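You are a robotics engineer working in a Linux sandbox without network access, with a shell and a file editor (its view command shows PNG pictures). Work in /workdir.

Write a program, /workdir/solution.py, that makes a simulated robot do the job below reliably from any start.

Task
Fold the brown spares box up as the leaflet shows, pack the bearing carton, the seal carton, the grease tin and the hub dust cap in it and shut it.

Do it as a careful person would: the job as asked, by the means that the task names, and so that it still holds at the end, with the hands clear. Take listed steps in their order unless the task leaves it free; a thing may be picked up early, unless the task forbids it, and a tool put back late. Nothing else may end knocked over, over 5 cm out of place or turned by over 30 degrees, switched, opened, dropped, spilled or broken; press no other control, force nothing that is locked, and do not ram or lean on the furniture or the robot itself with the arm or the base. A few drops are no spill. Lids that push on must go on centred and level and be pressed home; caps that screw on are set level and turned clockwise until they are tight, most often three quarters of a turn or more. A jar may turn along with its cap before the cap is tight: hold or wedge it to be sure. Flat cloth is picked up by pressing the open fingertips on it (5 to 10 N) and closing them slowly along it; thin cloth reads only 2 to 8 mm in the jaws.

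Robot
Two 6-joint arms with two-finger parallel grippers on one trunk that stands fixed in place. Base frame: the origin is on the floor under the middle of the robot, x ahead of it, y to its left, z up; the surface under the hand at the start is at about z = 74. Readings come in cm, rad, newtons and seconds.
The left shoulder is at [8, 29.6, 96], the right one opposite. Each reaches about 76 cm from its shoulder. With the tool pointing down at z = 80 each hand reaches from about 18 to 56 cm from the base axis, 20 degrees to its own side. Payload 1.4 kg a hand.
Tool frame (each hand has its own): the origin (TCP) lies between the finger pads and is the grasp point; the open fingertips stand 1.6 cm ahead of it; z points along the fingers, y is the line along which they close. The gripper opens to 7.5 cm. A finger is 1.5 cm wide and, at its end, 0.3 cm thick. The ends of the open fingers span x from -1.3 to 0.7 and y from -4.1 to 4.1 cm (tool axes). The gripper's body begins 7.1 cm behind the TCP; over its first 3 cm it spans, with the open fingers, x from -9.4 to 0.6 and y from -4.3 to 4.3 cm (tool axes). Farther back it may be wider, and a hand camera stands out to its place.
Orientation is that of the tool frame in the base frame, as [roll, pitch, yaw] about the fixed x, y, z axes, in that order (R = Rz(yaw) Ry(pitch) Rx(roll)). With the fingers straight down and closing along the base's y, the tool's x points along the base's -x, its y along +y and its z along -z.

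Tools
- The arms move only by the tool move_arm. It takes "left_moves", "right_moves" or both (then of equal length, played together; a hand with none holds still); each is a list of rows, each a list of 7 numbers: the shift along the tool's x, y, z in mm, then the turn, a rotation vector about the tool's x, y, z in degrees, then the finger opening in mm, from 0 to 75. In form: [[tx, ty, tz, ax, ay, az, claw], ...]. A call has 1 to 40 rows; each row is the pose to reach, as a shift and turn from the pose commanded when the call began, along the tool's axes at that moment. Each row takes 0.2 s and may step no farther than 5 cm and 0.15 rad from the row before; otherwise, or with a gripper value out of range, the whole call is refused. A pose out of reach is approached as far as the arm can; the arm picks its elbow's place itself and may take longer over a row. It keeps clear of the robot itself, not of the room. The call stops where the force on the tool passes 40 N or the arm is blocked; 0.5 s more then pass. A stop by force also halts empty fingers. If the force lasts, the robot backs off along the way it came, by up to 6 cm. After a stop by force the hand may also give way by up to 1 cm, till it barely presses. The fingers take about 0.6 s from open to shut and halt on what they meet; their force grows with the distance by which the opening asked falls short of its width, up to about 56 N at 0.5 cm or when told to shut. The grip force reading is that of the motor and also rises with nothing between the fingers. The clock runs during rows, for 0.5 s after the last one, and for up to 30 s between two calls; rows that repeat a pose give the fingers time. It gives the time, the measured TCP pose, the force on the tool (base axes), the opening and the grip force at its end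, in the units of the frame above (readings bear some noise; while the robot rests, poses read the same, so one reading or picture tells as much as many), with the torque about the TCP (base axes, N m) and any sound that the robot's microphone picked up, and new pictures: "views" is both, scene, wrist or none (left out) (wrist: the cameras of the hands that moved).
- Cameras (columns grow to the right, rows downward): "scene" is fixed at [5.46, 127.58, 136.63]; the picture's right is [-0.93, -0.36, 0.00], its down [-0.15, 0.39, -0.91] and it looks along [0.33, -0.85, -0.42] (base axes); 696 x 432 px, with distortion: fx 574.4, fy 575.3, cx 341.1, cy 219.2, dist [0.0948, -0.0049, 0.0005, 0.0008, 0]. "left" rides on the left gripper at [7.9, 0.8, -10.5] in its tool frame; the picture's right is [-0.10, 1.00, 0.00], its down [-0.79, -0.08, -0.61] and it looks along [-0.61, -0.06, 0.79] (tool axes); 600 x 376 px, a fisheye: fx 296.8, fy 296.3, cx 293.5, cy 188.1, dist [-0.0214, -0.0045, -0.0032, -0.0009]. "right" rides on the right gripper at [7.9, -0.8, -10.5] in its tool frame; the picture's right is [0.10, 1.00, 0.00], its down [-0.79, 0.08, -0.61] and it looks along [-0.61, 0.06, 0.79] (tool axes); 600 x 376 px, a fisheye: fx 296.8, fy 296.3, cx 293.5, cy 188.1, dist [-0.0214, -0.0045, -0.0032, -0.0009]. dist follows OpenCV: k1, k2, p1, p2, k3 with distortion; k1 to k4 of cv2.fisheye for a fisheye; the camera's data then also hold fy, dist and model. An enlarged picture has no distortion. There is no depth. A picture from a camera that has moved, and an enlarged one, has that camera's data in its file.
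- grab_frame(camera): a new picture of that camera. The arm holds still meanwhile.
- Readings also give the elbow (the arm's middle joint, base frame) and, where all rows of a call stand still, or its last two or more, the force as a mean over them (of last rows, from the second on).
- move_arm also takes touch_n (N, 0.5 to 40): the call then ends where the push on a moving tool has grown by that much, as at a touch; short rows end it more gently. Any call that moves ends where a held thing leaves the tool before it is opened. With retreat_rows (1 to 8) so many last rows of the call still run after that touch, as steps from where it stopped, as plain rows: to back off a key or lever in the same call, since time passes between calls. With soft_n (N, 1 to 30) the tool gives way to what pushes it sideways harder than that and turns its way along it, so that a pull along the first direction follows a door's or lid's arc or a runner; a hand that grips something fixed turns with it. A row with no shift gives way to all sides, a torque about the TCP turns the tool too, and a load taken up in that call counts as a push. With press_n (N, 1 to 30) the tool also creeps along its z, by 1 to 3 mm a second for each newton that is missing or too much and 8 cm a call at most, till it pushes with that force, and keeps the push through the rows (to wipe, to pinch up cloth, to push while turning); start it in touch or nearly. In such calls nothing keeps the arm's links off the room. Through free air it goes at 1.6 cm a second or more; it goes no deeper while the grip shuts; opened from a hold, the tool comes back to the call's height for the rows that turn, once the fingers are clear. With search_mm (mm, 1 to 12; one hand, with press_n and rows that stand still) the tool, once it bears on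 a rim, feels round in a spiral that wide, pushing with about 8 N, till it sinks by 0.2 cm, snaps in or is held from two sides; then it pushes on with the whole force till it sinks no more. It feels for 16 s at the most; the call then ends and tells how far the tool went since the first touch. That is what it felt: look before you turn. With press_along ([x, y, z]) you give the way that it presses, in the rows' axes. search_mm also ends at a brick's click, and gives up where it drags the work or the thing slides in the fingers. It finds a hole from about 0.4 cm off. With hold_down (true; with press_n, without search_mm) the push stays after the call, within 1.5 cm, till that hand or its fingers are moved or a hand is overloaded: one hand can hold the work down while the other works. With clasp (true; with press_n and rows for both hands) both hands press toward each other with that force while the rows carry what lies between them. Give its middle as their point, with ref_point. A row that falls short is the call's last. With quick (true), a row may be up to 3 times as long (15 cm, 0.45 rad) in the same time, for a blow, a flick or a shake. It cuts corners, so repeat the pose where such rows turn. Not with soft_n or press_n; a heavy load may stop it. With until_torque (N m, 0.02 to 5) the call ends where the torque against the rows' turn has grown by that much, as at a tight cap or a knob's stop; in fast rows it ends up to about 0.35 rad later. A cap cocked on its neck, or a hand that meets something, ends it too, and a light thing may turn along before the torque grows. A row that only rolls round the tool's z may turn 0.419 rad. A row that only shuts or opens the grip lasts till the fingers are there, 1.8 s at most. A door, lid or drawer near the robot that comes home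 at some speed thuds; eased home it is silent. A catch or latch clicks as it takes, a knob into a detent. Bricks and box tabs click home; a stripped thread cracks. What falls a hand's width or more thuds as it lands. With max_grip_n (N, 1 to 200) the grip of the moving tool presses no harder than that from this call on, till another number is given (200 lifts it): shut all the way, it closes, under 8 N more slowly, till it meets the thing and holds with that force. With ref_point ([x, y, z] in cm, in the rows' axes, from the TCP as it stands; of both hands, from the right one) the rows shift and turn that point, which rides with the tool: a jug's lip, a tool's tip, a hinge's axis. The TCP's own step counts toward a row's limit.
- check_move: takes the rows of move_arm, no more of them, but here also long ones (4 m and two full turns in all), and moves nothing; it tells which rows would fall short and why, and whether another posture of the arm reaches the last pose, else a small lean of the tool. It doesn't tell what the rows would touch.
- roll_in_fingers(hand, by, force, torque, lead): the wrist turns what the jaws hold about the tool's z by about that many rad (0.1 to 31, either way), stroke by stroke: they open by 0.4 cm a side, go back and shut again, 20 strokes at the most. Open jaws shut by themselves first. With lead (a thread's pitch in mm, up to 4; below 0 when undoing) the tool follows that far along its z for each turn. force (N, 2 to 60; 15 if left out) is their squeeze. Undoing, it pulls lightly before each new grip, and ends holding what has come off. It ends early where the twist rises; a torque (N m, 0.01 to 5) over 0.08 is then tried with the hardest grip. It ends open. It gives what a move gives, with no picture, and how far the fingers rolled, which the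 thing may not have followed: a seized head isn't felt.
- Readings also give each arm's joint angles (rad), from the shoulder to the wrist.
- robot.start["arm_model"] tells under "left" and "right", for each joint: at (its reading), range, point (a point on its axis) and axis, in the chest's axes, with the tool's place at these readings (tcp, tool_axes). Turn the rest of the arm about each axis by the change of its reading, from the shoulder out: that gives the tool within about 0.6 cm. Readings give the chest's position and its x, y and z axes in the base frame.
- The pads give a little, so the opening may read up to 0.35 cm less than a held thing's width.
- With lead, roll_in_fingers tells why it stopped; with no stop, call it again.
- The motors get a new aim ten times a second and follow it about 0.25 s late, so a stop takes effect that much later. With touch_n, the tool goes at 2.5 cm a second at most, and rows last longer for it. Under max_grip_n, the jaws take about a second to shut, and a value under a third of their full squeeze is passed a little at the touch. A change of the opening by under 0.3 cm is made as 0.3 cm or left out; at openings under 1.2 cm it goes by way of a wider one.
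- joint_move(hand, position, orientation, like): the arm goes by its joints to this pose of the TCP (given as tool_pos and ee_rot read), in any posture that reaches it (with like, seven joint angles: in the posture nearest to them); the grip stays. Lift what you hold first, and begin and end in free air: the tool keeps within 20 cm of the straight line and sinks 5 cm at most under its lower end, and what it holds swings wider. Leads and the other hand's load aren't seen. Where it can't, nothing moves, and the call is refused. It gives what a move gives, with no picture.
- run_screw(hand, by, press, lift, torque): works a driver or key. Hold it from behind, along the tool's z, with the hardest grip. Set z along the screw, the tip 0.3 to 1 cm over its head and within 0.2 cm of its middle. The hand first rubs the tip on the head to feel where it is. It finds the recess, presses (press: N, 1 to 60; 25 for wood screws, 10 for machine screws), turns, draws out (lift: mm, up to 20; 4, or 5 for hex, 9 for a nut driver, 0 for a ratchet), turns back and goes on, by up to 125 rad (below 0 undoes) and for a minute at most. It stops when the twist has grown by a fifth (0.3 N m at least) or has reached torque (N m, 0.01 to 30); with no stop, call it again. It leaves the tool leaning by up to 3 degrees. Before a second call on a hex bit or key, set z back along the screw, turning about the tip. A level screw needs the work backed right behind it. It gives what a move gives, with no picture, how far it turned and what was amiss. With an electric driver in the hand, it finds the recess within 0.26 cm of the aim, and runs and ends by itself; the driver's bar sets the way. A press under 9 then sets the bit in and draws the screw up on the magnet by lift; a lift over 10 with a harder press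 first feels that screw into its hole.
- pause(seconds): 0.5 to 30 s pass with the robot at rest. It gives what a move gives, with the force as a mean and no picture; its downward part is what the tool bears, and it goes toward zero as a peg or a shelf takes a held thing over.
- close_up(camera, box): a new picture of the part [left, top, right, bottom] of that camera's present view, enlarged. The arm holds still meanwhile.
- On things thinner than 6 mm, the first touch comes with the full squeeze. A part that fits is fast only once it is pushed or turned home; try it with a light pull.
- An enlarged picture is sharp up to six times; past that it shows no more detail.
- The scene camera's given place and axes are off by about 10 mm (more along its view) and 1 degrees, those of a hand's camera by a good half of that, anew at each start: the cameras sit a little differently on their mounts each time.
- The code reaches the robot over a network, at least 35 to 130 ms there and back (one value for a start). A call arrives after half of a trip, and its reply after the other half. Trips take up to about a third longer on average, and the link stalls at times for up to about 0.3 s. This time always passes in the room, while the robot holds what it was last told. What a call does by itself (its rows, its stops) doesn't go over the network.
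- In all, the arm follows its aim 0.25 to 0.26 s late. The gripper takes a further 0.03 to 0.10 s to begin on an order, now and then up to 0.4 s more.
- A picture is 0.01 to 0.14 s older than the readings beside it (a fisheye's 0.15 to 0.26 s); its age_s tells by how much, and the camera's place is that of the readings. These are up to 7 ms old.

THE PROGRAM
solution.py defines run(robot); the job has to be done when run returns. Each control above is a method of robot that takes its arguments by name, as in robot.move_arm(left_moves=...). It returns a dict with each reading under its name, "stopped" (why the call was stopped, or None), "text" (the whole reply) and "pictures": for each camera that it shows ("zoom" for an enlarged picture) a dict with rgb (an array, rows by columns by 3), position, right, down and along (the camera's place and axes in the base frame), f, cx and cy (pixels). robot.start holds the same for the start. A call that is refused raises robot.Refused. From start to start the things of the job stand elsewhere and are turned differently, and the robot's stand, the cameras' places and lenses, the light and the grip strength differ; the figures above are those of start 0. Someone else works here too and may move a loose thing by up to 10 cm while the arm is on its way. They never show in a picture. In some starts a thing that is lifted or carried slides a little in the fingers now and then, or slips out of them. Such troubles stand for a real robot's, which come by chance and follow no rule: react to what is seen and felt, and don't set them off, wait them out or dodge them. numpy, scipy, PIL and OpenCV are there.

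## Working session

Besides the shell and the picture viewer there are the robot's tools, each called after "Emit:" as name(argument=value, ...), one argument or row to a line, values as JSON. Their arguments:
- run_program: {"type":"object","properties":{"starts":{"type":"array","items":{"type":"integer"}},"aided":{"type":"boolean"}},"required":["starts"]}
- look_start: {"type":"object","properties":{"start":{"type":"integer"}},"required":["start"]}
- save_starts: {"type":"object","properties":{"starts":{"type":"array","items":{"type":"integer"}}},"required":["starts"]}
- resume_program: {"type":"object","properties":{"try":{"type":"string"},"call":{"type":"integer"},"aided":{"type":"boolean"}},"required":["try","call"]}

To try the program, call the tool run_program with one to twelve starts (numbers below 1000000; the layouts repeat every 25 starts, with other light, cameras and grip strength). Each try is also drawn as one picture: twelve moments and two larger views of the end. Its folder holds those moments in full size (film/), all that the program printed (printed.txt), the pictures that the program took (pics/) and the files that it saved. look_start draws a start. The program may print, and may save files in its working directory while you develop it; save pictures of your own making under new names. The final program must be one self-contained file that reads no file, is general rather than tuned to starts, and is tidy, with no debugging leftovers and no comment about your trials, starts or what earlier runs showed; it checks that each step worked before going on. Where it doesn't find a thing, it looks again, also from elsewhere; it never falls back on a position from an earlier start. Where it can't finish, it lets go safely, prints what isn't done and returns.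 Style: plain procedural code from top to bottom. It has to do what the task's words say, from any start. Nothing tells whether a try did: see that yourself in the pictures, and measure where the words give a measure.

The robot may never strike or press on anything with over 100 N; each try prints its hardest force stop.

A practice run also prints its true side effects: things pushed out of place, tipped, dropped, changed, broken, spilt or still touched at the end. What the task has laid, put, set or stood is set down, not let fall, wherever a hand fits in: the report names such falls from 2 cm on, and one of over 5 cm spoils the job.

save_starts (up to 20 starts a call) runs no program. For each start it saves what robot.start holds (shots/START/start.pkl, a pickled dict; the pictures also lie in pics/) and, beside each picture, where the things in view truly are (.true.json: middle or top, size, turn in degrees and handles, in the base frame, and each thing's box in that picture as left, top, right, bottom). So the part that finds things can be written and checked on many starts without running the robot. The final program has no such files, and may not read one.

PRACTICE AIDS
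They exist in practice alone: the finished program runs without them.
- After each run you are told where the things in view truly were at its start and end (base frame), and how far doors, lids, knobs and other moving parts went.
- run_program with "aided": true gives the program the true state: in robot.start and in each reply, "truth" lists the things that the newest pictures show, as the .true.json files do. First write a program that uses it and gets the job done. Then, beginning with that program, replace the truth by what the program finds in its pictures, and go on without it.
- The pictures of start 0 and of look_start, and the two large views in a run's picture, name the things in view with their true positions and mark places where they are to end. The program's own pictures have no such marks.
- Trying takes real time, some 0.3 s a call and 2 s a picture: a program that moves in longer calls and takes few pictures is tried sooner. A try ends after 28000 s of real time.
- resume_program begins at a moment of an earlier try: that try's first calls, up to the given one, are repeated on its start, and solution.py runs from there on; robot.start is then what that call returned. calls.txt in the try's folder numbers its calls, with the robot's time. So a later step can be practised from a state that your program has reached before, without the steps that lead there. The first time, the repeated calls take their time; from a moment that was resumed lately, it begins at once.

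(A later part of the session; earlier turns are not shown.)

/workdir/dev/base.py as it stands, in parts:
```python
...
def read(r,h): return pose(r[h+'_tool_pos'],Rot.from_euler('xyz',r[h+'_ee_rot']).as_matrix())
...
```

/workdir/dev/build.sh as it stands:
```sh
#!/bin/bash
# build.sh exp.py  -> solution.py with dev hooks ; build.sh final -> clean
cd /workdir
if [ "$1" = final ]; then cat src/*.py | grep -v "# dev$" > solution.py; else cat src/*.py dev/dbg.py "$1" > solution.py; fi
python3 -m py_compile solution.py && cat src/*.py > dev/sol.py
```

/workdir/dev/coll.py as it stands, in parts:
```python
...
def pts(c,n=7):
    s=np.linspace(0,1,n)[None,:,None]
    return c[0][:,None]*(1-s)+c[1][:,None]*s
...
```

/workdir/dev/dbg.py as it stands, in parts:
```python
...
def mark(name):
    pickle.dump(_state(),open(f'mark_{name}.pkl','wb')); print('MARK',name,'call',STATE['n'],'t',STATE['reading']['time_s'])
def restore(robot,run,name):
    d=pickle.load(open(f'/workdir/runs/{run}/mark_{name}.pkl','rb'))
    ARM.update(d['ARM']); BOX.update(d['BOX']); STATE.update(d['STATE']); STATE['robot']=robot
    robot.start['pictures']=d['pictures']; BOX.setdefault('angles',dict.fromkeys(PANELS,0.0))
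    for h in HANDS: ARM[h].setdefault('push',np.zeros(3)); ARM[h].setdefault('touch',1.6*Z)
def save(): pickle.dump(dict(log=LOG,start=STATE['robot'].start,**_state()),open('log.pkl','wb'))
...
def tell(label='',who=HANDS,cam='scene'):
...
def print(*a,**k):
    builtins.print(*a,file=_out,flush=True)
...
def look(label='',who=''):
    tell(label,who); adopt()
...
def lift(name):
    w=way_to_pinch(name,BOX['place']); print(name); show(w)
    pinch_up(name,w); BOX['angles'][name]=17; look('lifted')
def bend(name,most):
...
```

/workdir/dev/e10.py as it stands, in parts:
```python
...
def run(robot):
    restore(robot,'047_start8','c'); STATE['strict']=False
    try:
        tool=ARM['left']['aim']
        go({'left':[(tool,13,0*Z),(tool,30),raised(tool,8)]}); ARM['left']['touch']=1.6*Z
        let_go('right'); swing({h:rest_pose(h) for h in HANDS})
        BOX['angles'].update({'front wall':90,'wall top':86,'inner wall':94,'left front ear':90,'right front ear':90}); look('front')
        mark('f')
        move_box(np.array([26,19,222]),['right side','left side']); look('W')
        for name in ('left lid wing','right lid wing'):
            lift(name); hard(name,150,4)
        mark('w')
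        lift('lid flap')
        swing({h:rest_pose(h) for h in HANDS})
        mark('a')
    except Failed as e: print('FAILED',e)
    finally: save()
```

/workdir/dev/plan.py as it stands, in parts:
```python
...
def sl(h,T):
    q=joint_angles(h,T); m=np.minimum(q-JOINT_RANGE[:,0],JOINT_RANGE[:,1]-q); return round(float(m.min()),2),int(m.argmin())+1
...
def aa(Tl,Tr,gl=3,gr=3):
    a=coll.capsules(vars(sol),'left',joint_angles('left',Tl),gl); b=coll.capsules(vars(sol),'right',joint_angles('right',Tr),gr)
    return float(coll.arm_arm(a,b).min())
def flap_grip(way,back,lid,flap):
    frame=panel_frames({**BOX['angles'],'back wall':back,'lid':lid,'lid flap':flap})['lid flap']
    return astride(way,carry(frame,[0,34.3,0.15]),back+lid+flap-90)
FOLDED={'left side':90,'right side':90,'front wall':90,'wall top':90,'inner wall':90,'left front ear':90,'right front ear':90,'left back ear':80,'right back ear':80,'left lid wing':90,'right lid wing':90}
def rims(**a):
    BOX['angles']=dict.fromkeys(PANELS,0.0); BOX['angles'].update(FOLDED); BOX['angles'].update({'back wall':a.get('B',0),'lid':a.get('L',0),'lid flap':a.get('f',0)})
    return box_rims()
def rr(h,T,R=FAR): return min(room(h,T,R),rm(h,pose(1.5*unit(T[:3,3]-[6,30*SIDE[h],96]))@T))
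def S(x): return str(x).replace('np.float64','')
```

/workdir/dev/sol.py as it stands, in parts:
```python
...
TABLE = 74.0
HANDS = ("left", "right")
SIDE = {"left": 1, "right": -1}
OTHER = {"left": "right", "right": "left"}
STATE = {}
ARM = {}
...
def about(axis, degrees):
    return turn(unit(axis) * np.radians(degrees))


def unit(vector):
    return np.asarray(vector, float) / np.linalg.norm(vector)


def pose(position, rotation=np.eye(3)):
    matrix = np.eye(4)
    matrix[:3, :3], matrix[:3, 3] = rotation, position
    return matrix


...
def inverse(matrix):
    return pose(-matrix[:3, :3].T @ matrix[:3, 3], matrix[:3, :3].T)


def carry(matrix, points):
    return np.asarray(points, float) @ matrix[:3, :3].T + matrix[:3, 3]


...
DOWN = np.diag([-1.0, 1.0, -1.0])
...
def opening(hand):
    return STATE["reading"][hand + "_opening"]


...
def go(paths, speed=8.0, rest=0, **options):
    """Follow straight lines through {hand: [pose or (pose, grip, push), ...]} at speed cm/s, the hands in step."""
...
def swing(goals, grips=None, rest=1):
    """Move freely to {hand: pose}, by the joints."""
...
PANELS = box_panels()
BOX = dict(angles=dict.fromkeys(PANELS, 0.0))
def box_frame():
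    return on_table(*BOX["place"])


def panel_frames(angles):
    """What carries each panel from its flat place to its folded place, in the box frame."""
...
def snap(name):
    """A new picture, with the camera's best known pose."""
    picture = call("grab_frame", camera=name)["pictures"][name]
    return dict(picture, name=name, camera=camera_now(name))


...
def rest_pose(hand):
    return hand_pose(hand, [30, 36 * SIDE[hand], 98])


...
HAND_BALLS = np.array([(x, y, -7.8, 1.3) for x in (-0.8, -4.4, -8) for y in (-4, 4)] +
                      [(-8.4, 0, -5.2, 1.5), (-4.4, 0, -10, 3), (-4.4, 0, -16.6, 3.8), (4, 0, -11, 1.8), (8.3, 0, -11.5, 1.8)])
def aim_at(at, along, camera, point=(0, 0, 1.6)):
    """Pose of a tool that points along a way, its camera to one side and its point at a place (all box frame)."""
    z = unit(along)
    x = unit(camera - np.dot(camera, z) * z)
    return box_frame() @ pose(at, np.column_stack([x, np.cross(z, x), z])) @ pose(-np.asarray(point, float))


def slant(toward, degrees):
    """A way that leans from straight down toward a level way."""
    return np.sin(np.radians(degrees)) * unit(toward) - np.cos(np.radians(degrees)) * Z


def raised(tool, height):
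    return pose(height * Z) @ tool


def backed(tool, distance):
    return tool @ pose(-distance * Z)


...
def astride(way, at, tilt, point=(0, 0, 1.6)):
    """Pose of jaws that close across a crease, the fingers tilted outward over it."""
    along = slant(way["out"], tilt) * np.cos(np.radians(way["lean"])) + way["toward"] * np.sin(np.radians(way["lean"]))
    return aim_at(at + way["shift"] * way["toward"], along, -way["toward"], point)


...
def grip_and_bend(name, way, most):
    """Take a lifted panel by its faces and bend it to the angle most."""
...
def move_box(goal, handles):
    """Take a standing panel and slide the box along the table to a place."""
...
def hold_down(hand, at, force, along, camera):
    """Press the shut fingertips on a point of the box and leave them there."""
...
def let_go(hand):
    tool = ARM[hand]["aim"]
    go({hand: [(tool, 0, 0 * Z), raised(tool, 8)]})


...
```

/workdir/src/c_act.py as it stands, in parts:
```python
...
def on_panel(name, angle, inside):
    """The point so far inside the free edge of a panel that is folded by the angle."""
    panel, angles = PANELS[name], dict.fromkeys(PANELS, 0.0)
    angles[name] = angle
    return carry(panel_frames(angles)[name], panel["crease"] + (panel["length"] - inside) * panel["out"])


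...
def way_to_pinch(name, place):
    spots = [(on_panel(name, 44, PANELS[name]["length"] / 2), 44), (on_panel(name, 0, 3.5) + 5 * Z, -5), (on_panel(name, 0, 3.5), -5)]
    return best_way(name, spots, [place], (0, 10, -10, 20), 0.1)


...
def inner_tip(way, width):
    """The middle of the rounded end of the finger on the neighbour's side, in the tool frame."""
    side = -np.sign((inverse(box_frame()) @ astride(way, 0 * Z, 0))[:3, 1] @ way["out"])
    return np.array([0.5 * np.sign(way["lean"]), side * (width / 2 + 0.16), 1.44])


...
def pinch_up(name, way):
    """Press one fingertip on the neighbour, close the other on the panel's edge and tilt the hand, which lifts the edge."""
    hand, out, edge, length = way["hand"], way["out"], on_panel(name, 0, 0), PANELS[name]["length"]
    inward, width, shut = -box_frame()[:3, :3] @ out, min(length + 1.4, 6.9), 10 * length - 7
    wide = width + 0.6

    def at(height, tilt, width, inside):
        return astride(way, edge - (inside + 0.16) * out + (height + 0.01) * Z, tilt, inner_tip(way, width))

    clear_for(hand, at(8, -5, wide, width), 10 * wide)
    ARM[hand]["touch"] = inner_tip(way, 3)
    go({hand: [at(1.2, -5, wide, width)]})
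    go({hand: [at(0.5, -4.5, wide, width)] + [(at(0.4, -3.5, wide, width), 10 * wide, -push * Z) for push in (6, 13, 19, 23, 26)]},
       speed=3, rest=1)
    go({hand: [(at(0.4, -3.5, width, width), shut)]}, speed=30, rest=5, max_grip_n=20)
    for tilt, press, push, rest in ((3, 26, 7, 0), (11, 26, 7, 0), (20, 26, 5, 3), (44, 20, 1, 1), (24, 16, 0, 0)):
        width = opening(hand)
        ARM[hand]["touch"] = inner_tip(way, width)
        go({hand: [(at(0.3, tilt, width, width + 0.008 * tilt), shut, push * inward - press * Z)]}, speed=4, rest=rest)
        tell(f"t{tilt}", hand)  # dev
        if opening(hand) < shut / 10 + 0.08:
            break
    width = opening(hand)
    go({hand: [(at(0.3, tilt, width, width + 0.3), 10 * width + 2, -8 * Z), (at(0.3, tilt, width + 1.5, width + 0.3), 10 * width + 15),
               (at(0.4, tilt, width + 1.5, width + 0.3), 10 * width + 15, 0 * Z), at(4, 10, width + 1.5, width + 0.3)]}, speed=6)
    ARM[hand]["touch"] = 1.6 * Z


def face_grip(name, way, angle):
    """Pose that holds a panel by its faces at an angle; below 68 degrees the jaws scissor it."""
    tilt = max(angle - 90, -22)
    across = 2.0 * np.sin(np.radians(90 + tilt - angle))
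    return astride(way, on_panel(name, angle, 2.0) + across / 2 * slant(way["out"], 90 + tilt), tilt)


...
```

View /tmp/a.png

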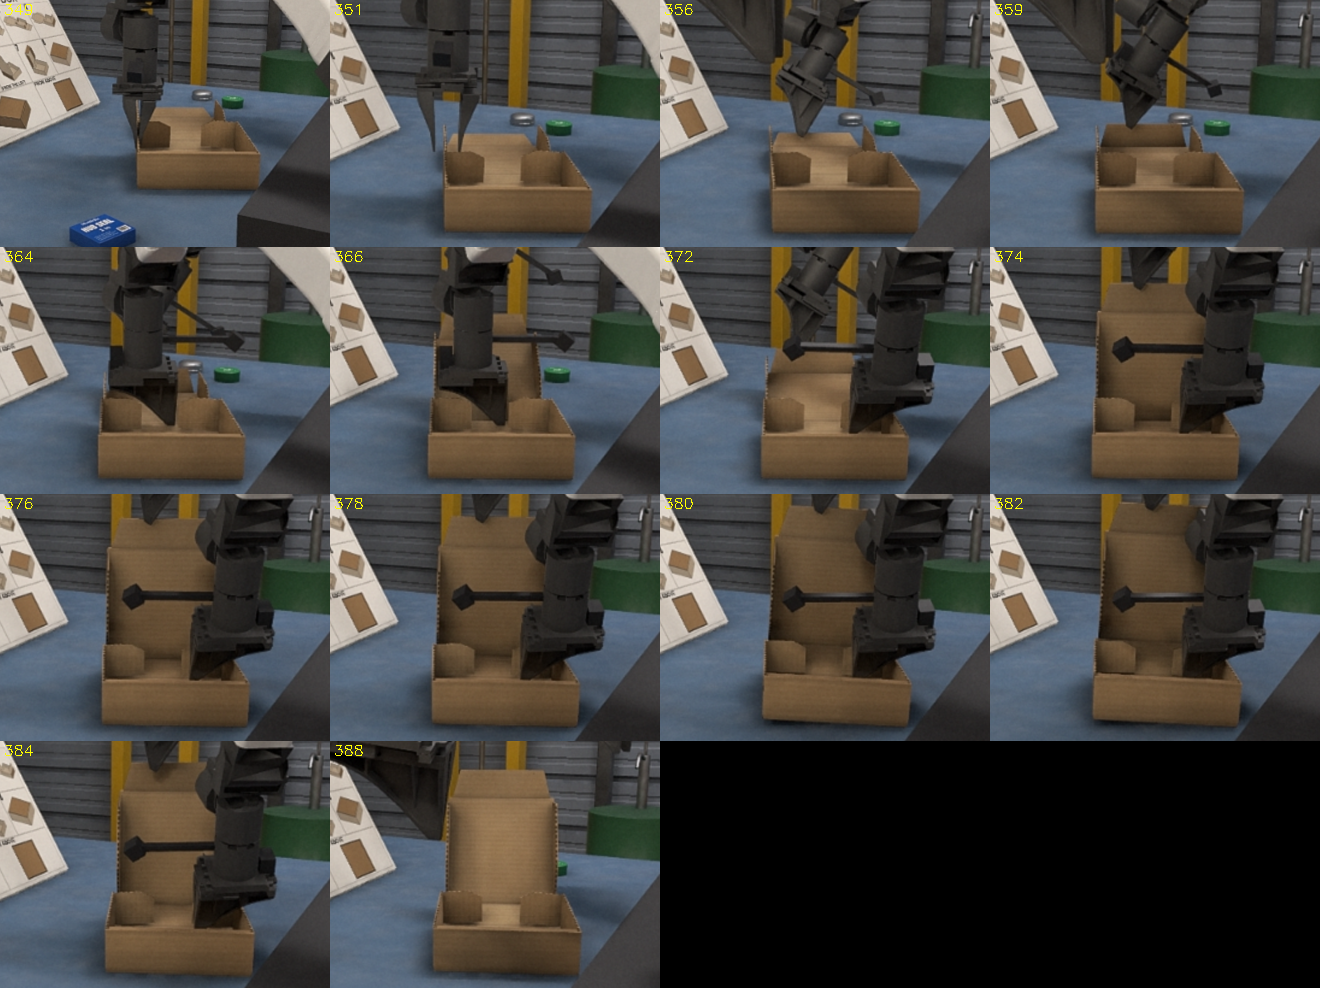

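```bash
cd /workdir
cat >> dev/plan.py <<'E'
PLATE=np.array([(-4.4,0,-2.9,1.0),(-2.3,0,-0.9,0.7),(-0.3,0,-2.5,1.0),(-0.8,0,-5.5,1.6),(-4.4,0,-5.5,1.6),(-6.4,0,-4.2,1.3),(1.5,0,-11,1.8),(6,0,-11.2,1.5),(-4.4,0,-13.3,3),(-4.4,0,-7.8,1.3)])
ALL=np.vstack([HAND_BALLS,PLATE])
def faces(skip=('floor',),**a):
    rims(**a); fr=panel_frames(BOX['angles']); pts=[]
    for n,p in PANELS.items():
        if n in skip: continue
        c=p['corners']; g=np.array([(x,y,.15) for x in np.arange(c[:,0].min(),c[:,0].max(),.8) for y in np.arange(c[:,1].min(),c[:,1].max(),.8) if cv2.pointPolygonTest(c[:,:2].astype(np.float32),(float(x),float(y)),False)>=0]).reshape(-1,3)
        e=np.vstack([np.linspace(a_,b,12) for a_,b in zip(c,np.roll(c,1,0))])
        pts.append(carry(fr[n],np.vstack([g,e])))
    return np.vstack(pts)
from scipy.spatial import cKDTree
def clear(T,tree,balls=ALL):
    c=carry(inverse(box_frame())@T,balls[:,:3]); return float(np.min(np.minimum(tree.query(c)[0]-0.15,c[:,2]-0.3)-balls[:,3]))
def dirn(a,b): return unit([np.tan(np.radians(a)),np.tan(np.radians(b)),-1])
def cam(r): return np.array([np.cos(np.radians(r)),np.sin(np.radians(r)),0])
E
cat > /tmp/p1.py <<'E'
import sys; sys.path.insert(0,"/workdir/dev")
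from plan import *
from multiprocessing import Pool
BOX['place']=np.array([0,0,0.])
tL=cKDTree(np.vstack([faces(skip=('floor','back wall'),L=l) for l in (0,30,55)]))
tB=cKDTree(np.vstack([faces(B=b,L=l) for b,l in ((0,0),(50,45),(88,25))]))
HB=[(c,p) for p in product((-2,0,2),(11.5,12.5),(-25,-12,0,12),(0,10,20),range(0,360,15)) for c in [clear(aim_at(np.array([p[0],p[1],.3]),dirn(p[2],p[3]),cam(p[4])),tL)] if c>0.5]
HF=[(c,p) for p in product((-3,0,3),(-3,-1,1),(-25,-12,0,12),(0,12,25,33),range(0,360,15)) for c in [clear(aim_at(np.array([p[0],p[1],.3]),dirn(p[2],p[3]),cam(p[4])),tB)] if c>0.9]
print(len(HB),len(HF),S(sorted(HB)[-5:]),S(sorted(HF)[-5:]))
P1=[(0,0,68),(0,30,45),(0,55,15)]; P2=[(45,45,-10),(88,25,-15),(30,12,30),(30,12,100)]
def ev(p):
    BOX['place']=np.array(p); best=(-99,)
    H=lambda q:aim_at(np.array([q[0],q[1],.3]),dirn(q[2],q[3]),cam(q[4]))
    hb=sorted([(min(rr('left',H(q)),5*c),q) for c,q in HB])[-12:]; hf=sorted([(min(rr('left',H(q)),3*c),q) for c,q in HF])[-60:]
    for lean,sh in product((20,30,40),(0,3)):
        T1,T2=([flap_grip(dict(out=Y,toward=-X,lean=lean,shift=sh),*q) for q in P] for P in (P1,P2))
        m=min(rr('right',T) for T in T1+T2)
        if m<2: continue
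        b=max((round(min(r,2*aa(H(q),T1[-1],0,0)-7),1),q) for r,q in hb); f=max((round(min(r,2*min(aa(H(q),T,0,0) for T in T2[1::2])-7),1),q) for r,q in hf)
        best=max(best,(round(min(m,b[0],f[0]),1),p,lean,sh,round(m,1),b,f))
    return best if best[0]>-50 else None
r=[x for x in Pool(2).map(ev,list(product((31,34,37,40),(-2,3,8),(185,197,210)))+[(30.3,18,226)]) if x]
for x in sorted(r,reverse=True)[:10]: print(S(x))
print(S([x for x in r if x[1]==(30.3,18,226)]))
E
time python3 /tmp/p1.py
```

```text
271 266 [(1.5012779525137314, (-2, 12.5, 12, 0, 180)), (1.5012779525137314, (2, 12.5, -12, 0, 0)), (1.5111987380691232, (-2, 12.5, -25, 20, 300)), (1.6453374426740566, (0, 11.5, 0, 20, 270)), (1.7252123442082647, (0, 12.5, -25, 0, 345))] [(2.110762116897339, (-3, -3, 12, 0, 180)), (2.3116420355742764, (0, -3, -12, 12, 330)), (2.311642035574278, (0, -3, 12, 12, 210)), (2.3259667706903384, (-3, -3, 12, 12, 210)), (2.3259667706903384, (3, -3, -12, 12, 330))]
(4.2, (40, -2, 197), 40, 0, (13.0), (5.5, (0, 12.5, -12, 20, 345)), (4.2, (-3, -3, 12, 25, 240)))
(4.1, (37, -2, 197), 40, 0, (10.1), (6.9, (0, 12.5, -12, 20, 315)), (4.1, (-3, -3, 12, 25, 240)))
(3.8, (34, -2, 197), 40, 0, (7.2), (7.5, (0, 11.5, 0, 20, 300)), (3.8, (-3, -3, 12, 25, 240)))
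(3.7, (31, 3, 197), 40, 0, (4.4), (7.5, (0, 11.5, 0, 20, 300)), (3.7, (-3, -3, 12, 25, 225)))
(3.2, (40, 8, 210), 40, 0, (14.3), (7.5, (0, 11.5, 0, 20, 300)), (3.2, (-3, -3, 12, 25, 240)))
(3.2, (31, 8, 210), 40, 0, (9.7), (7.5, (0, 11.5, 0, 20, 300)), (3.2, (-3, -1, 12, 33, 240)))
(3.2, (31, -2, 197), 40, 0, (4.4), (7.5, (0, 11.5, 0, 20, 300)), (3.2, (-3, -3, 12, 25, 240)))
(3.1, (40, 3, 210), 40, 0, (14.3), (7.5, (0, 11.5, 0, 20, 300)), (3.1, (-3, -3, 12, 25, 240)))
(3.1, (37, 8, 210), 40, 0, (12.3), (7.5, (0, 11.5, 0, 20, 300)), (3.1, (-3, -3, 12, 25, 240)))
(3.1, (30.3, 18, 226), 40, 0, (10.4), (7.5, (0, 11.5, 0, 20, 300)), (3.1, (-3, -3, 12, 25, 210)))
[(3.1, (30.3, 18, 226), 40, 0, (10.4), (7.5, (0, 11.5, 0, 20, 300)), (3.1, (-3, -3, 12, 25, 210)))]
real	0m15.890s
user	0m27.448s
sys	0m0.181s
```

```bash
cd /workdir; cat > dev/e11.py <<'E'
def flap_grip(way,back,lid,flap):
    frame=panel_frames({**BOX['angles'],'back wall':back,'lid':lid,'lid flap':flap})['lid flap']
    return astride(way,carry(frame,[0,34.3,0.15]),back+lid+flap-90)
def raise_lid(way):
    hand=way['hand']; holder=OTHER[hand]; F=box_frame()[:3,:3]
    go({hand:[(flap_grip(way,0,0,68),0,0*Z)]})
    hold_down(holder,(0,11.5,0.3),15,slant(Y,20),about(Z,300)@X); tell('held',holder)
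    go({hand:[(flap_grip(way,0,a,70-a),0,2*Z) for a in (10,20,30,40,55)]},speed=6,rest=1); tell('L55')
    go({hand:[(flap_grip(way,0,a,70-a),0,0*Z) for a in (40,22)]},speed=6)
    let_go(holder)
    hold_down(holder,(-2.5,-2,0.3),22,[0.21,0.53,-1],about(Z,240)@X); tell('held')
    go({hand:[flap_grip(way,0,a,70-a) for a in (35,50)]},speed=8)
    for b,l,t in ((20,50,5),(45,42,4),(70,32,5),(88,25,6)):
        go({hand:[(flap_grip(way,b,l,max(70-b-l,-15)),0,t*F@np.array([0,np.cos(np.radians(b+l)),np.sin(np.radians(b+l))]))]},speed=6,rest=1); tell(f'B{b}')
    go({hand:[(flap_grip(way,b,l,f),0,0*Z) for b,l,f in ((65,22,-5),(45,18,15),(30,12,40),(30,12,70),(30,12,105))]},rest=2); tell('flap')
    tool=flap_grip(way,36,18,55)
    go({hand:[tool,(tool,35),tool,backed(tool,5)]}); look('let')
    let_go(holder)
def run(robot):
    restore(robot,'048_start8','a'); STATE['strict']=False
    try:
        move_box(np.array([37,-1,197]),['right side','left side']); look('B')
        w=dict(hand='right',out=Y,toward=-X,lean=38,shift=0)
        grip_and_bend('lid flap',w,68)
        raise_lid(w)
        swing({h:rest_pose(h) for h in HANDS}); look('rest')
        mark('a')
    except Failed as e: print('FAILED',e)
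    finally: save()
E
dev/dry dev/e11.py
```

```text
move {'hand': 'left', 'out': array([-1.,  0.,  0.]), 'toward': array([ 0.,  1., -0.]), 'lean': 0, 'shift': -4, 'margin': 5.6} (array([-8.5751318 ,  0.        ,  3.44915061]), 1.2999999999999972)
dry end t 727
```

Emit:
resume_program(
  try="048_start8",
  call=345,
  aided=true,
)

```text
start 8: the program ran to its end; ended at 732 s after 43 calls; force stops 0; side effects: none; picture: runs/050_start8/film.png
truly, at the start (base frame, cm): brown spares box middle [44.7, 5.0, 74.1], turned 176.0 degrees; bearing carton middle [57.9, 33.8, 75.0], turned -130.0 degrees; brown spares box inside top [44.7, 4.8, 74.3], turned 176.0 degrees; seal carton middle [35.3, 32.0, 74.9], turned -110.0 degrees; grease tin middle [41.4, -41.4, 75.1], turned 3.0 degrees; hub dust cap middle [50.4, -45.9, 75.1], turned -155.0 degrees; brown spares box right back ear middle [32.5, -5.9, 74.1], turned to 0.0 degrees (shut 90.0, open 0.0); brown spares box right lid wing middle [32.7, -17.7, 74.1], turned to 0.0 degrees (shut 90.0, open 0.0); brown spares box back wall middle [43.8, -6.8, 74.1], turned to -0.0 degrees (shut 90.0, open 0.0); brown spares box lid middle [43.0, -18.1, 74.1], turned to 0.0 degrees (shut 90.0, open 0.0); brown spares box right side middle [33.4, 5.8, 74.1], turned to 0.0 degrees (shut 90.0, open 0.0); brown spares box lid flap middle [42.2, -28.9, 74.1], turned to 0.0 degrees (shut 90.0, open 0.0); brown spares box left lid wing middle [53.2, -19.2, 74.1], turned to 0.0 degrees (shut 90.0, open 0.0); brown spares box left back ear middle [55.1, -7.6, 74.1], turned to 0.0 degrees (shut 90.0, open 0.0); brown spares box right front ear middle [34.3, 17.5, 74.1], turned to -0.0 degrees (shut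 90.0, open 0.0); brown spares box left side middle [56.0, 4.1, 74.1], turned to 0.0 degrees (shut 90.0, open 0.0)
truly, at the end (base frame, cm): brown spares box middle [35.1, 2.6, 74.1], turned -166.0 degrees; bearing carton middle [57.9, 33.8, 75.0], turned -130.0 degrees; brown spares box inside top [35.2, 2.4, 74.3], turned -166.0 degrees; seal carton middle [35.3, 32.0, 74.9], turned -110.0 degrees; grease tin middle [41.4, -41.4, 75.1], turned 3.0 degrees; hub dust cap middle [50.4, -45.9, 75.1], turned -155.0 degrees; brown spares box right lid wing middle [33.0, -22.2, 76.2], turned to 90.3 degrees (shut 90.0, open 0.0); brown spares box lid flap middle [43.5, -30.3, 74.5], turned to 9.0 degrees (shut 90.0, open 0.0); brown spares box lid middle [40.8, -19.9, 74.2], turned to -0.1 degrees (shut 90.0, open 0.0); brown spares box wall top middle [33.0, 11.1, 79.5], turned to 84.9 degrees (shut 90.0, open 0.0); brown spares box front wall middle [32.9, 11.5, 76.8], turned to 89.5 degrees (shut 90.0, open 0.0); brown spares box inner wall middle [33.1, 10.8, 76.9], turned to 94.3 degrees (shut 90.0, open 0.0); brown spares box left lid wing middle [48.9, -18.2, 76.2], turned to 89.3 degrees (shut 90.0, open 0.0); brown spares box right back ear middle [31.8, -7.9, 76.9], turned to 79.4 degrees (shut 90.0, open 0.0); brown spares box back wall middle [38.0, -8.9, 74.2], turned to 0.1 degrees (shut 90.0, open 0.0); brown spares box left back ear middle [43.0, -5.1, 76.8], turned to 79.4 degrees (shut 90.0, open 0.0)
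truly, parts that move: brown spares box right back ear turns from 90 (shut) to 0 (open) degrees: 0 at the start, 0 to 79.6 on the way, 79.4 at the end; brown spares box right lid wing turns from 90 (shut) to 0 (open) degrees: 0 at the start, 0 to 90.4 on the way, 90.3 at the end; brown spares box back wall turns from 90 (shut) to 0 (open) degrees: -0 at the start, -0.8 to 0.2 on the way, 0.1 at the end; brown spares box lid turns from 90 (shut) to 0 (open) degrees: 0 at the start, -0.7 to 0.1 on the way, -0.1 at the end; brown spares box right side turns from 90 (shut) to 0 (open) degrees: 0 at the start, 0 to 89 on the way, 89 at the end; brown spares box lid flap turns from 90 (shut) to 0 (open) degrees: 0 at the start, 0 to 15.2 on the way, 9 at the end; brown spares box left lid wing turns from 90 (shut) to 0 (open) degrees: 0 at the start, 0 to 89.3 on the way, 89.3 at the end; brown spares box left back ear turns from 90 (shut) to 0 (open) degrees: 0 at the start, 0 to 79.6 on the way, 79.4 at the end
```

```bash
cd /workdir; dev/o; dev/zc 4 356 999 24 0 10 10
```

```text
/workdir/runs/050_start8
move {'hand': 'left', 'out': array([-1.,  0.,  0.]), 'toward': array([ 0.,  1., -0.]), 'lean': 0, 'shift': -4, 'margin': 5.6} (array([-8.5751318 ,  0.        ,  3.44915061]), 1.2999999999999972)
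[349] moved: box 36.0,-1.1,-163 tilt 1 L=91 LFe=90 top=85 inn=94 F=90 LBe=80 R=89 RBe=80 Rw=90 | l tip(-1.50 19.42 3.59) rot(0 -0 -0) F(0 0 -1) o0.2 g50
[351] B: box 36.0,-1.1,-163 L=91 LFe=90 top=85 inn=94 F=90 LBe=80 R=89 RBe=80 Rw=90 |
[356] closed: box 35.9,0.1,-163 Rw=90 Lw=89 RBe=79 LBe=79 top=85 F=90 LFe=90 | r tip(-0.56 35.55 0.78) rot(1 1 -1) F(-2 -1 -7) o0.0 g2
[359] most: box 35.1,2.6,-166 Rw=90 Lw=89 RBe=79 LBe=79 top=85 F=90 LFe=90 | r tip(1.50 32.82 0.82) rot(1 -3 -1) F(-0 -1 -2) o0.0 g0
[364] held: box 35.1,2.6,-166 flap=9 LBe=79 RBe=79 Lw=89 Rw=90 L=91 R=89 inn=94 top=85 | l tip(0.39 11.41 0.33) rot(-0 -0 0) F(1 1 -17) o0.0 g37
[366] L55: box 35.1,2.6,-166 LBe=79 RBe=79 Lw=89 Rw=90 L=91 R=89 flap=9 inn=94 top=85 | l tip(0.41 11.41 0.32) rot(-0 -0 -0) F(1 1 -17) o0.0 g37
[372] held: box 35.1,2.6,-166 L=91 LBe=79 flap=9 inn=94 LFe=90 F=90 top=85 R=89 RBe=79 | l tip(-2.00 -2.48 0.09) rot(-1 -0 -0) F(0 1 -24) o0.0 g38 r tip(0.34 31.51 8.60) rot(-0 -1 -0) F(-1 -0 1) o0.0 g0
[375] B20: box 35.1,2.6,-166 L=91 LBe=79 inn=94 LFe=90 F=90 top=85 R=89 RBe=79 Lw=89 | l tip(-2.01 -2.50 0.08) rot(-1 -0 -0) F(0 1 -24) o0.0 g37
[377] B45: box 35.1,2.6,-166 L=91 LBe=79 inn=94 LFe=90 F=90 top=85 R=89 RBe=79 Lw=89 | l tip(-2.02 -2.49 0.08) rot(-1 -0 -0) F(0 1 -24) o0.0 g37
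[379] B70: box 35.1,2.6,-166 L=91 LBe=79 inn=94 LFe=90 F=90 top=85 R=89 RBe=79 Lw=89 | l tip(-2.02 -2.49 0.08) rot(-1 -0 -0) F(0 1 -24) o0.0 g38
[381] B88: box 35.1,2.6,-166 L=91 LBe=79 inn=94 LFe=90 F=90 top=85 R=89 RBe=79 Lw=89 | l tip(-2.02 -2.49 0.08) rot(-1 -0 -0) F(0 1 -24) o0.0 g37
[383] flap: box 35.1,2.6,-166 L=91 LBe=79 inn=94 LFe=90 F=90 top=85 R=89 RBe=79 Rw=90 | l tip(-2.02 -2.47 0.08) rot(-1 -0 -0) F(0 1 -24) o0.0 g37 r tip(0.17 24.25 15.40) rot(-0 -1 0) F(-1 -0 2) o0.0 g0
[385] let: box 35.1,2.6,-166 L=91 LBe=79 inn=94 LFe=90 F=90 top=85 R=89 RBe=79 Rw=90 |
[388] rest: box 35.1,2.6,-166 Rw=90 flap=9 top=85 F=90 LFe=90 inn=94 Lw=89 RBe=79 |
MARK a call 388 t 731.5
12 (741, 1320, 3)
```

```bash
cd /workdir; python3 - <<'E'
s=open('src/c_act.py').read()
old=s[s.index("    for tilt, press, push, rest in ((3, 26"):s.index("def face_grip")]
new='''    for tilt, press, push, rest in ((3, 26, 7, 0), (11, 26, 7, 0), (20, 26, 5, 3), (44, 20, 1, 1)):
        width = opening(hand)
        ARM[hand]["touch"] = inner_tip(way, width)
        go({hand: [(at(0.3, tilt, width, width + 0.008 * tilt), shut, push * inward - press * Z)]}, speed=4, rest=rest)
        tell(f"t{tilt}", hand)  # dev
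        if opening(hand) < shut / 10 + 0.08:
            break
    width = opening(hand)
    inside, wide, narrow = width + 0.3, width + 0.7, width - 0.3
    go({hand: [(at(0.3, 20, width, inside), shut, -14 * Z), (at(0.3, 18, wide, inside), 10 * wide), at(0.3, 0, wide, inside),
               (at(0.3, 0, narrow, inside), shut - 6)]}, speed=6, rest=4)
    tell("again", hand)  # dev
    go({hand: [(at(0.3, 44, narrow, inside), shut - 6, -18 * Z)]}, speed=5, rest=1)
    tell("t44", hand)  # dev
    go({hand: [(at(0.3, 20, narrow, inside), shut - 6, -8 * Z), (at(0.3, 15, width + 1.3, inside), 10 * width + 13),
               (at(0.4, 10, width + 1.3, inside), 10 * width + 13, 0 * Z), at(5, 5, width + 1.3, inside)]}, speed=6)
    ARM[hand]["touch"] = 1.6 * Z
    BOX["angles"][name] = 27


'''
open('src/c_act.py','w').write(s.replace(old,new))
s=open('dev/e11.py').read()
s=s.replace("'048_start8','a'","'048_start8','w'").replace("        w=dict(hand='right'","        lift('lid flap')\n        w=dict(hand='right'")
open('dev/e11.py','w').write(s)
s=open('dev/dbg.py').read()
open('dev/dbg.py','w').write(s.replace(" BOX['angles'][name]=17;",""))
E
dev/dry dev/e11.py
```

```text
move {'hand': 'left', 'out': array([-1.,  0.,  0.]), 'toward': array([ 0.,  1., -0.]), 'lean': 0, 'shift': -4, 'margin': 5.6} (array([-8.5751318 ,  0.        ,  3.44915061]), 1.2999999999999972)
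lid flap
  way right [-1, 0, 0] 10 -2 4.8
dry end t 716
```

Emit:
resume_program(
  try="048_start8",
  call=327,
  aided=true,
)

```text
start 8: the program ran to its end; ended at 729 s after 61 calls; force stops 0; side effects: none; picture: runs/051_start8/film.png
truly, at the start (base frame, cm): brown spares box middle [44.7, 5.0, 74.1], turned 176.0 degrees; bearing carton middle [57.9, 33.8, 75.0], turned -130.0 degrees; brown spares box inside top [44.7, 4.8, 74.3], turned 176.0 degrees; seal carton middle [35.3, 32.0, 74.9], turned -110.0 degrees; grease tin middle [41.4, -41.4, 75.1], turned 3.0 degrees; hub dust cap middle [50.4, -45.9, 75.1], turned -155.0 degrees; brown spares box right back ear middle [32.5, -5.9, 74.1], turned to 0.0 degrees (shut 90.0, open 0.0); brown spares box right lid wing middle [32.7, -17.7, 74.1], turned to 0.0 degrees (shut 90.0, open 0.0); brown spares box back wall middle [43.8, -6.8, 74.1], turned to -0.0 degrees (shut 90.0, open 0.0); brown spares box lid middle [43.0, -18.1, 74.1], turned to 0.0 degrees (shut 90.0, open 0.0); brown spares box right side middle [33.4, 5.8, 74.1], turned to 0.0 degrees (shut 90.0, open 0.0); brown spares box lid flap middle [42.2, -28.9, 74.1], turned to 0.0 degrees (shut 90.0, open 0.0); brown spares box left lid wing middle [53.2, -19.2, 74.1], turned to 0.0 degrees (shut 90.0, open 0.0); brown spares box left back ear middle [55.1, -7.6, 74.1], turned to 0.0 degrees (shut 90.0, open 0.0); brown spares box right front ear middle [34.3, 17.5, 74.1], turned to -0.0 degrees (shut 90.0, open 0.0); brown spares box left side middle [56.0, 4.1, 74.1], turned to 0.0 degrees (shut 90.0, open 0.0)
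truly, at the end (base frame, cm): brown spares box middle [36.6, -1.1, 74.1], turned -162.0 degrees; bearing carton middle [57.9, 33.8, 75.0], turned -130.0 degrees; brown spares box inside top [36.7, -1.3, 74.3], turned -162.0 degrees; seal carton middle [35.3, 32.0, 74.9], turned -110.0 degrees; grease tin middle [41.4, -41.4, 75.1], turned 3.0 degrees; hub dust cap middle [50.4, -45.9, 75.1], turned -155.0 degrees; brown spares box lid flap middle [44.6, -25.6, 90.9], turned to 51.5 degrees (shut 90.0, open 0.0); brown spares box right lid wing middle [34.6, -21.5, 84.1], turned to 90.3 degrees (shut 90.0, open 0.0); brown spares box lid middle [42.8, -20.2, 82.5], turned to 23.8 degrees (shut 90.0, open 0.0); brown spares box left lid wing middle [50.3, -16.4, 84.1], turned to 88.7 degrees (shut 90.0, open 0.0); brown spares box right back ear middle [34.0, -11.8, 76.9], turned to 80.4 degrees (shut 90.0, open 0.0); brown spares box wall top middle [33.9, 7.3, 79.5], turned to 81.0 degrees (shut 90.0, open 0.0); brown spares box back wall middle [40.2, -12.2, 75.2], turned to 22.6 degrees (shut 90.0, open 0.0); brown spares box front wall middle [33.8, 7.6, 76.8], turned to 89.5 degrees (shut 90.0, open 0.0); brown spares box inner wall middle [34.0, 6.9, 76.9], turned to 98.2 degrees (shut 90.0, open 0.0); brown spares box right front ear middle [28.4, 5.5, 76.9], turned to 89.9 degrees (shut 90.0, open 0.0)
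truly, parts that move: brown spares box right back ear turns from 90 (shut) to 0 (open) degrees: 0 at the start, 0 to 88.7 on the way, 80.4 at the end; brown spares box right lid wing turns from 90 (shut) to 0 (open) degrees: 0 at the start, 0 to 155 on the way, 90.3 at the end; brown spares box back wall turns from 90 (shut) to 0 (open) degrees: -0 at the start, -2.2 to 78.5 on the way, 22.6 at the end; brown spares box lid turns from 90 (shut) to 0 (open) degrees: 0 at the start, -0.2 to 59.8 on the way, 23.8 at the end; brown spares box right side turns from 90 (shut) to 0 (open) degrees: 0 at the start, 0 to 89.1 on the way, 88.6 at the end; brown spares box lid flap turns from 90 (shut) to 0 (open) degrees: 0 at the start, -16.1 to 100.8 on the way, 51.5 at the end; brown spares box left lid wing turns from 90 (shut) to 0 (open) degrees: 0 at the start, 0 to 156 on the way, 88.7 at the end; brown spares box left back ear turns from 90 (shut) to 0 (open) degrees: 0 at the start, 0 to 88.7 on the way, 80.4 at the end
```

```bash
cd /workdir; W=260 dev/o; dev/zc 4 350 999 24 0 10 10
```

```text
/workdir/runs/051_start8
move {'hand': 'left', 'out': array([-1.,  0.,  0.]), 'toward': array([ 0.,  1., -0.]), 'lean': 0, 'shift': -4, 'margin': 5.6} (array([-8.5751318 ,  0.        ,  3.44915061]), 1.2999999999999972)
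[331] moved: box 36.2,-1.3,-163 tilt 1 L=91 top=85 inn=94 F=90 LBe=80 RFe=90 R=89 RBe=80 Rw=90 | l tip(-1.52 19.58 3.53) rot(0 0 0) F(0 0 -1) o0.2 g50
[333] B: box 36.2,-1.3,-163 L=91 top=85 inn=94 F=90 LBe=80 RFe=90 R=89 RBe=80 Rw=90 |
lid flap
  way right [-1, 0, 0] 10 -2 4.8
[340] t3: box 36.2,-1.4,-163 flap=8 Rw=90 Lw=89 RBe=80 LBe=80 R=89 L=91 top=85 | r tip(2.47 30.11 0.37) rot(0 -1 0) F(-0 -7 -25) o5.93 g19
[342] t11: box 36.2,-1.4,-163 flap=18 Rw=90 Lw=89 RBe=80 LBe=80 R=89 L=91 top=85 | r tip(2.34 30.35 0.31) rot(1 0 0) F(-0 -7 -22) o5.17 g11
[344] t20: box 36.2,-1.4,-163 flap=24 Rw=90 Lw=89 RBe=80 LBe=80 R=89 L=91 top=85 F=90 | r tip(2.21 31.20 0.18) rot(1 0 -0) F(-0 -6 -20) o4.15 g14
[346] t44: box 36.2,-1.4,-163 flap=48 Rw=90 Lw=89 RBe=80 LBe=80 R=89 L=91 top=85 F=90 | r tip(2.16 31.56 0.23) rot(-0 0 -0) F(-0 -1 -19) o4.05 g16
[348] again: box 36.3,-1.6,-163 flap=10 Rw=90 Lw=89 RBe=80 LBe=80 R=89 top=85 L=91 | r tip(2.03 32.65 0.71) rot(3 0 -1) F(-1 -2 -13) o3.45 g10
[350] t44: box 36.3,-1.6,-163 flap=52 Rw=90 Lw=89 RBe=80 LBe=80 R=89 L=91 top=85 F=90 | r tip(2.04 31.90 0.48) rot(1 0 -0) F(-0 -0 -18) o3.43 g10
[352] lifted: box 36.3,-1.6,-163 flap=19 Rw=90 Lw=89 RBe=80 LBe=80 R=89 top=85 L=91 |
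[356] closed: box 36.4,-1.2,-162 flap=28 Rw=90 Lw=89 RBe=80 LBe=80 top=85 R=89 L=91 | r tip(-0.46 34.83 1.54) rot(-1 1 -0) F(-3 -1 -9) o1.39 g18
[359] most: box 36.6,-1.1,-161 flap=68 Rw=90 Lw=89 RBe=80 LBe=80 R=89 L=91 top=85 | r tip(-1.10 33.06 3.33) rot(1 3 0) F(-0 -0 -10) o0.2 g50
[364] held: box 36.6,-1.1,-161 flap=68 RBe=80 LBe=80 Rw=90 R=89 Lw=89 L=91 inn=94 top=85 | l tip(0.20 11.27 0.31) rot(-0 -0 0) F(1 1 -16) o0.0 g38
[366] L55: box 36.6,-1.1,-161 flap=18 RBe=80 LBe=80 lid=54 Rw=90 Lw=89 R=89 L=91 inn=94 top=85 | l tip(0.21 11.27 0.30) rot(-0 -0 0) F(1 1 -16) o0.0 g38
[372] held: box 36.6,-1.1,-162 flap=50 inn=94 L=91 F=90 top=85 RFe=90 R=89 lid=20 LBe=80 Rw=90 RBe=80 | l tip(-2.11 -2.54 0.10) rot(-1 -0 -0) F(0 1 -24) o0.0 g38 r tip(-0.91 31.62 9.47) rot(0 3 1) F(1 0 -0) o0.2 g50
[375] B20: box 36.6,-1.1,-162 flap=5 inn=94 L=89 F=90 top=85 RFe=90 R=89 LBe=80 lid=47 B=20 RBe=80 | l tip(-2.15 -2.58 0.07) rot(-1 -0 -0) F(0 1 -24) o0.0 g38
[377] B45: box 36.6,-1.1,-162 flap=-13 inn=98 L=88 F=90 top=81 RFe=90 R=88 LBe=82 lid=60 B=28 RBe=81 | l tip(-2.15 -2.58 0.07) rot(-1 -0 -0) F(0 1 -24) o0.0 g38
[379] B70: box 36.6,-1.1,-162 flap=-16 inn=98 L=89 F=90 top=81 RFe=90 R=89 LBe=88 B=65 lid=38 RBe=88 | l tip(-2.17 -2.57 0.08) rot(-1 -0 -0) F(0 1 -25) o0.0 g38
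[381] B88: box 36.6,-1.1,-162 flap=-14 inn=98 L=89 F=90 top=81 RFe=90 R=89 LBe=89 B=78 lid=35 RBe=89 | l tip(-2.17 -2.57 0.08) rot(-1 -0 -0) F(0 1 -25) o0.0 g37
[383] flap: box 36.6,-1.1,-162 flap=101 inn=98 L=89 F=90 top=81 lid=27 RFe=90 Rw=90 R=89 LBe=80 Lw=89 | l tip(-2.11 -2.50 0.07) rot(-1 -1 -0) F(0 1 -25) o0.0 g37 r tip(-0.71 23.40 15.42) rot(-2 0 2) F(2 0 3) o0.2 g50
[385] let: box 36.6,-1.1,-162 inn=98 L=89 F=90 top=81 flap=52 RFe=90 R=89 LBe=80 B=23 RBe=80 Rw=90 |
[388] rest: box 36.6,-1.1,-162 flap=52 Rw=90 lid=24 Lw=89 RBe=80 top=81 B=23 F=90 inn=98 RFe=90 LBe=80 |
MARK a call 388 t 728.6
14 (988, 1320, 3)
```

```bash
cd /workdir; python3 - <<'E'
s=open('src/c_act.py').read()
old=s[s.index("    for tilt, press, push, rest in ((3, 26"):s.index("def face_grip")]
new='''    for tilt, press, push, rest in ((3, 26, 7, 0), (11, 26, 7, 0), (20, 26, 5, 3), (40, 20, 1, 0), (57, 14, 0, 1), (30, 12, 0, 0)):
        width = opening(hand)
        ARM[hand]["touch"] = inner_tip(way, width)
        go({hand: [(at(0.3, tilt, width, width + 0.008 * min(tilt, 44)), shut, push * inward - press * Z)]}, speed=4, rest=rest)
        if tilt in (20, 57): tell(f"t{tilt}", hand)  # dev
        if opening(hand) < shut / 10 + 0.08:
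            break
    width = opening(hand)
    go({hand: [(at(0.3, tilt, width, width + 0.3), 10 * width + 2, -8 * Z), (at(0.3, tilt, width + 1.5, width + 0.3), 10 * width + 15),
               (at(0.4, tilt, width + 1.5, width + 0.3), 10 * width + 15, 0 * Z), at(4.5, 10, width + 1.5, width + 0.3)]}, speed=6)
    ARM[hand]["touch"] = 1.6 * Z
    BOX["angles"][name] = 25


'''
s=s.replace(old,new).replace('''(on_panel(name, 44, PANELS[name]["length"] / 2), 44)''','''(on_panel(name, 57, PANELS[name]["length"] / 2), 57)''')
open('src/c_act.py','w').write(s)
E
dev/build.sh dev/e11.py; cat > /tmp/p1.py <<'E'
import sys; sys.path.insert(0,"/workdir/dev")
from plan import *
def ang(d): BOX['angles']=dict.fromkeys(PANELS,0.0); BOX['angles'].update(d)
def sh(n,p):
    BOX['place']=np.array(p); w=way_to_pinch(n,p); print(n,p,w['hand'],w['lean'],w['shift'],round(w['margin'],1))
for p in ((43,-3,134),(42,-3,134)):
    ang({}); sh('left side',p); sh('right side',p); ang({'left side':88}); sh('right side',p); ang({'right side':88}); sh('left side',p); ang({'right side':88,'left side':88}); sh('wall top',p)
W=(30.3,18,226); ang({**FOLDED,'left lid wing':0,'right lid wing':0}); sh('left lid wing',W); sh('right lid wing',W); BOX['angles']['left lid wing']=90; sh('right lid wing',W)
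ang(FOLDED); sh('lid flap',W); B=(37,-1,197); sh('lid flap',B)
H=aim_at(np.array([-2.5,-2,.3]),[0.21,0.53,-1],about(Z,240)@X)
for lean in (30,38):
  for q in ((30,12,105),(42,22,105),(85,28,30),(85,28,-15),(42,22,55)):
    T=flap_grip(dict(out=Y,toward=-X,lean=lean,shift=0),*q); print(lean,q,round(rr('right',T),1),sl('right',T),round(aa(H,T,0,0),1),round(clear(T,cKDTree(faces(skip=('floor','lid flap'),B=q[0],L=q[1]))),1))
E
python3 /tmp/p1.py
```

```text
left side (43, -3, 134) right 0 -4 5.6
right side (43, -3, 134) right 0 -4 5.6
right side (43, -3, 134) right 0 -4 5.6
left side (43, -3, 134) right 0 -4 5.6
wall top (43, -3, 134) left 20 -2 1.3
left side (42, -3, 134) right 0 -4 5.6
right side (42, -3, 134) right 0 -4 5.4
right side (42, -3, 134) right 0 -4 5.4
left side (42, -3, 134) right 0 -4 5.6
wall top (42, -3, 134) left 10 -2 3.4
left lid wing (30.3, 18, 226) left 20 0 4.0
right lid wing (30.3, 18, 226) left 20 0 4.0
right lid wing (30.3, 18, 226) left 20 0 4.0
lid flap (30.3, 18, 226) right 20 -2 3.5
lid flap (37, -1, 197) right 10 -2 4.8
30 (30, 12, 105) 10.6 (0.54, 5) 7.7 4.8
30 (42, 22, 105) 1.9 (0.13, 5) -0.7 4.8
30 (85, 28, 30) -6.7 (-0.13, 4) -6.8 5.0
30 (85, 28, -15) 12.4 (0.57, 4) 5.2 5.0
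30 (42, 22, 55) 14.1 (0.85, 4) 11.7 5.0
38 (30, 12, 105) 10.0 (0.6, 5) 10.1 3.9
38 (42, 22, 105) 3.1 (0.17, 5) 2.8 3.9
38 (85, 28, 30) 3.5 (0.22, 4) -6.4 4.8
38 (85, 28, -15) 12.0 (0.78, 4) 5.3 4.8
38 (42, 22, 55) 12.5 (0.98, 5) 12.3 4.8
```

```bash
cd /workdir; cat > dev/e12.py <<'E'
ITEMS={'bearing carton':dict(hand='left',width=5.4,height=2.0,square=True,spot=(-3.5,-3.8)),'seal carton':dict(hand='left',width=5.6,height=1.8,square=True,spot=(3.5,-3.8)),
 'grease tin':dict(hand='right',width=5.0,height=2.1,square=False,spot=(-3.5,3.4)),'hub dust cap':dict(hand='right',width=5.0,height=2.2,square=False,spot=(3.5,3.4))}
def item_grip(x,y,z,azimuth,lean):
    return pose([x,y,TABLE+z+0.9],about(Z,azimuth+180)@about(Y,-lean)@DOWN)@pose(-1.1*Z)
def pack(name,x,y,yaw):
    it=ITEMS[name]; hand=it['hand']; home=np.degrees(np.arctan2(30*SIDE[hand]-y,6-x))
    az=home+((yaw-home+45)%90-45 if it['square'] else 0)
    tool=item_grip(x,y,0,az,12)
    swing({hand:raised(tool,7)},{hand:75}); go({hand:[raised(tool,3),tool]},speed=6,rest=1)
    go({hand:[(tool,0)]},speed=30,rest=4,max_grip_n=20); tell('took',hand)
    at=carry(box_frame(),[*it['spot'],0]); goal=item_grip(at[0],at[1],0.3,BOX['place'][2]+(-90 if hand=='left' else 0),12)
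    go({hand:[raised(tool,7.5)]}); swing({hand:raised(goal,7.2)})
    go({hand:[raised(goal,1)]},speed=6); go({hand:[(goal,0,-3*Z)]},speed=3,rest=2); tell('down',hand)
    w=10*opening(hand)+7
    go({hand:[(goal,w,0*Z)]},speed=30,rest=2); go({hand:[raised(goal,9)]})
def run(robot):
    restore(robot,'051_start8','a'); STATE['strict']=False
    try:
        for name,x,y,yaw in (('bearing carton',57.9,33.8,-130),('seal carton',35.3,32,-110),('grease tin',41.4,-41.4,0),('hub dust cap',50.4,-45.9,0)):
            if name=='grease tin': swing({'left':rest_pose('left')})
            pack(name,x+0.8,y-0.1,yaw)
        snap('right')
        swing({h:rest_pose(h) for h in HANDS}); look('rest')
        mark('a')
    except Failed as e: print('FAILED',e)
    finally: save()
E
dev/dry dev/e12.py
```

```text
  ! pack:993 run:1005 {'slack': (-0.07, 'l J3 row13/15')}
  ! pack:993 run:1005 {'slack': (0.02, 'l J3 row0/8')}
  ! pack:996 run:1005 {'slack': (-0.17, 'l J3 row4/5')}
  ! pack:996 run:1005 {'slack': (-0.06, 'l J3 row0/15')}
dry end t 811
```

```bash
cd /workdir; sed -i 's/az,12)/az,LEAN)/; s/else 0),12)/else 0),LEAN)/; s/    az=home/    LEAN=20 if name[0]=="b" else 12\n    az=home/' dev/e12.py; dev/dry dev/e12.py
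```

```text
dry end t 810
```

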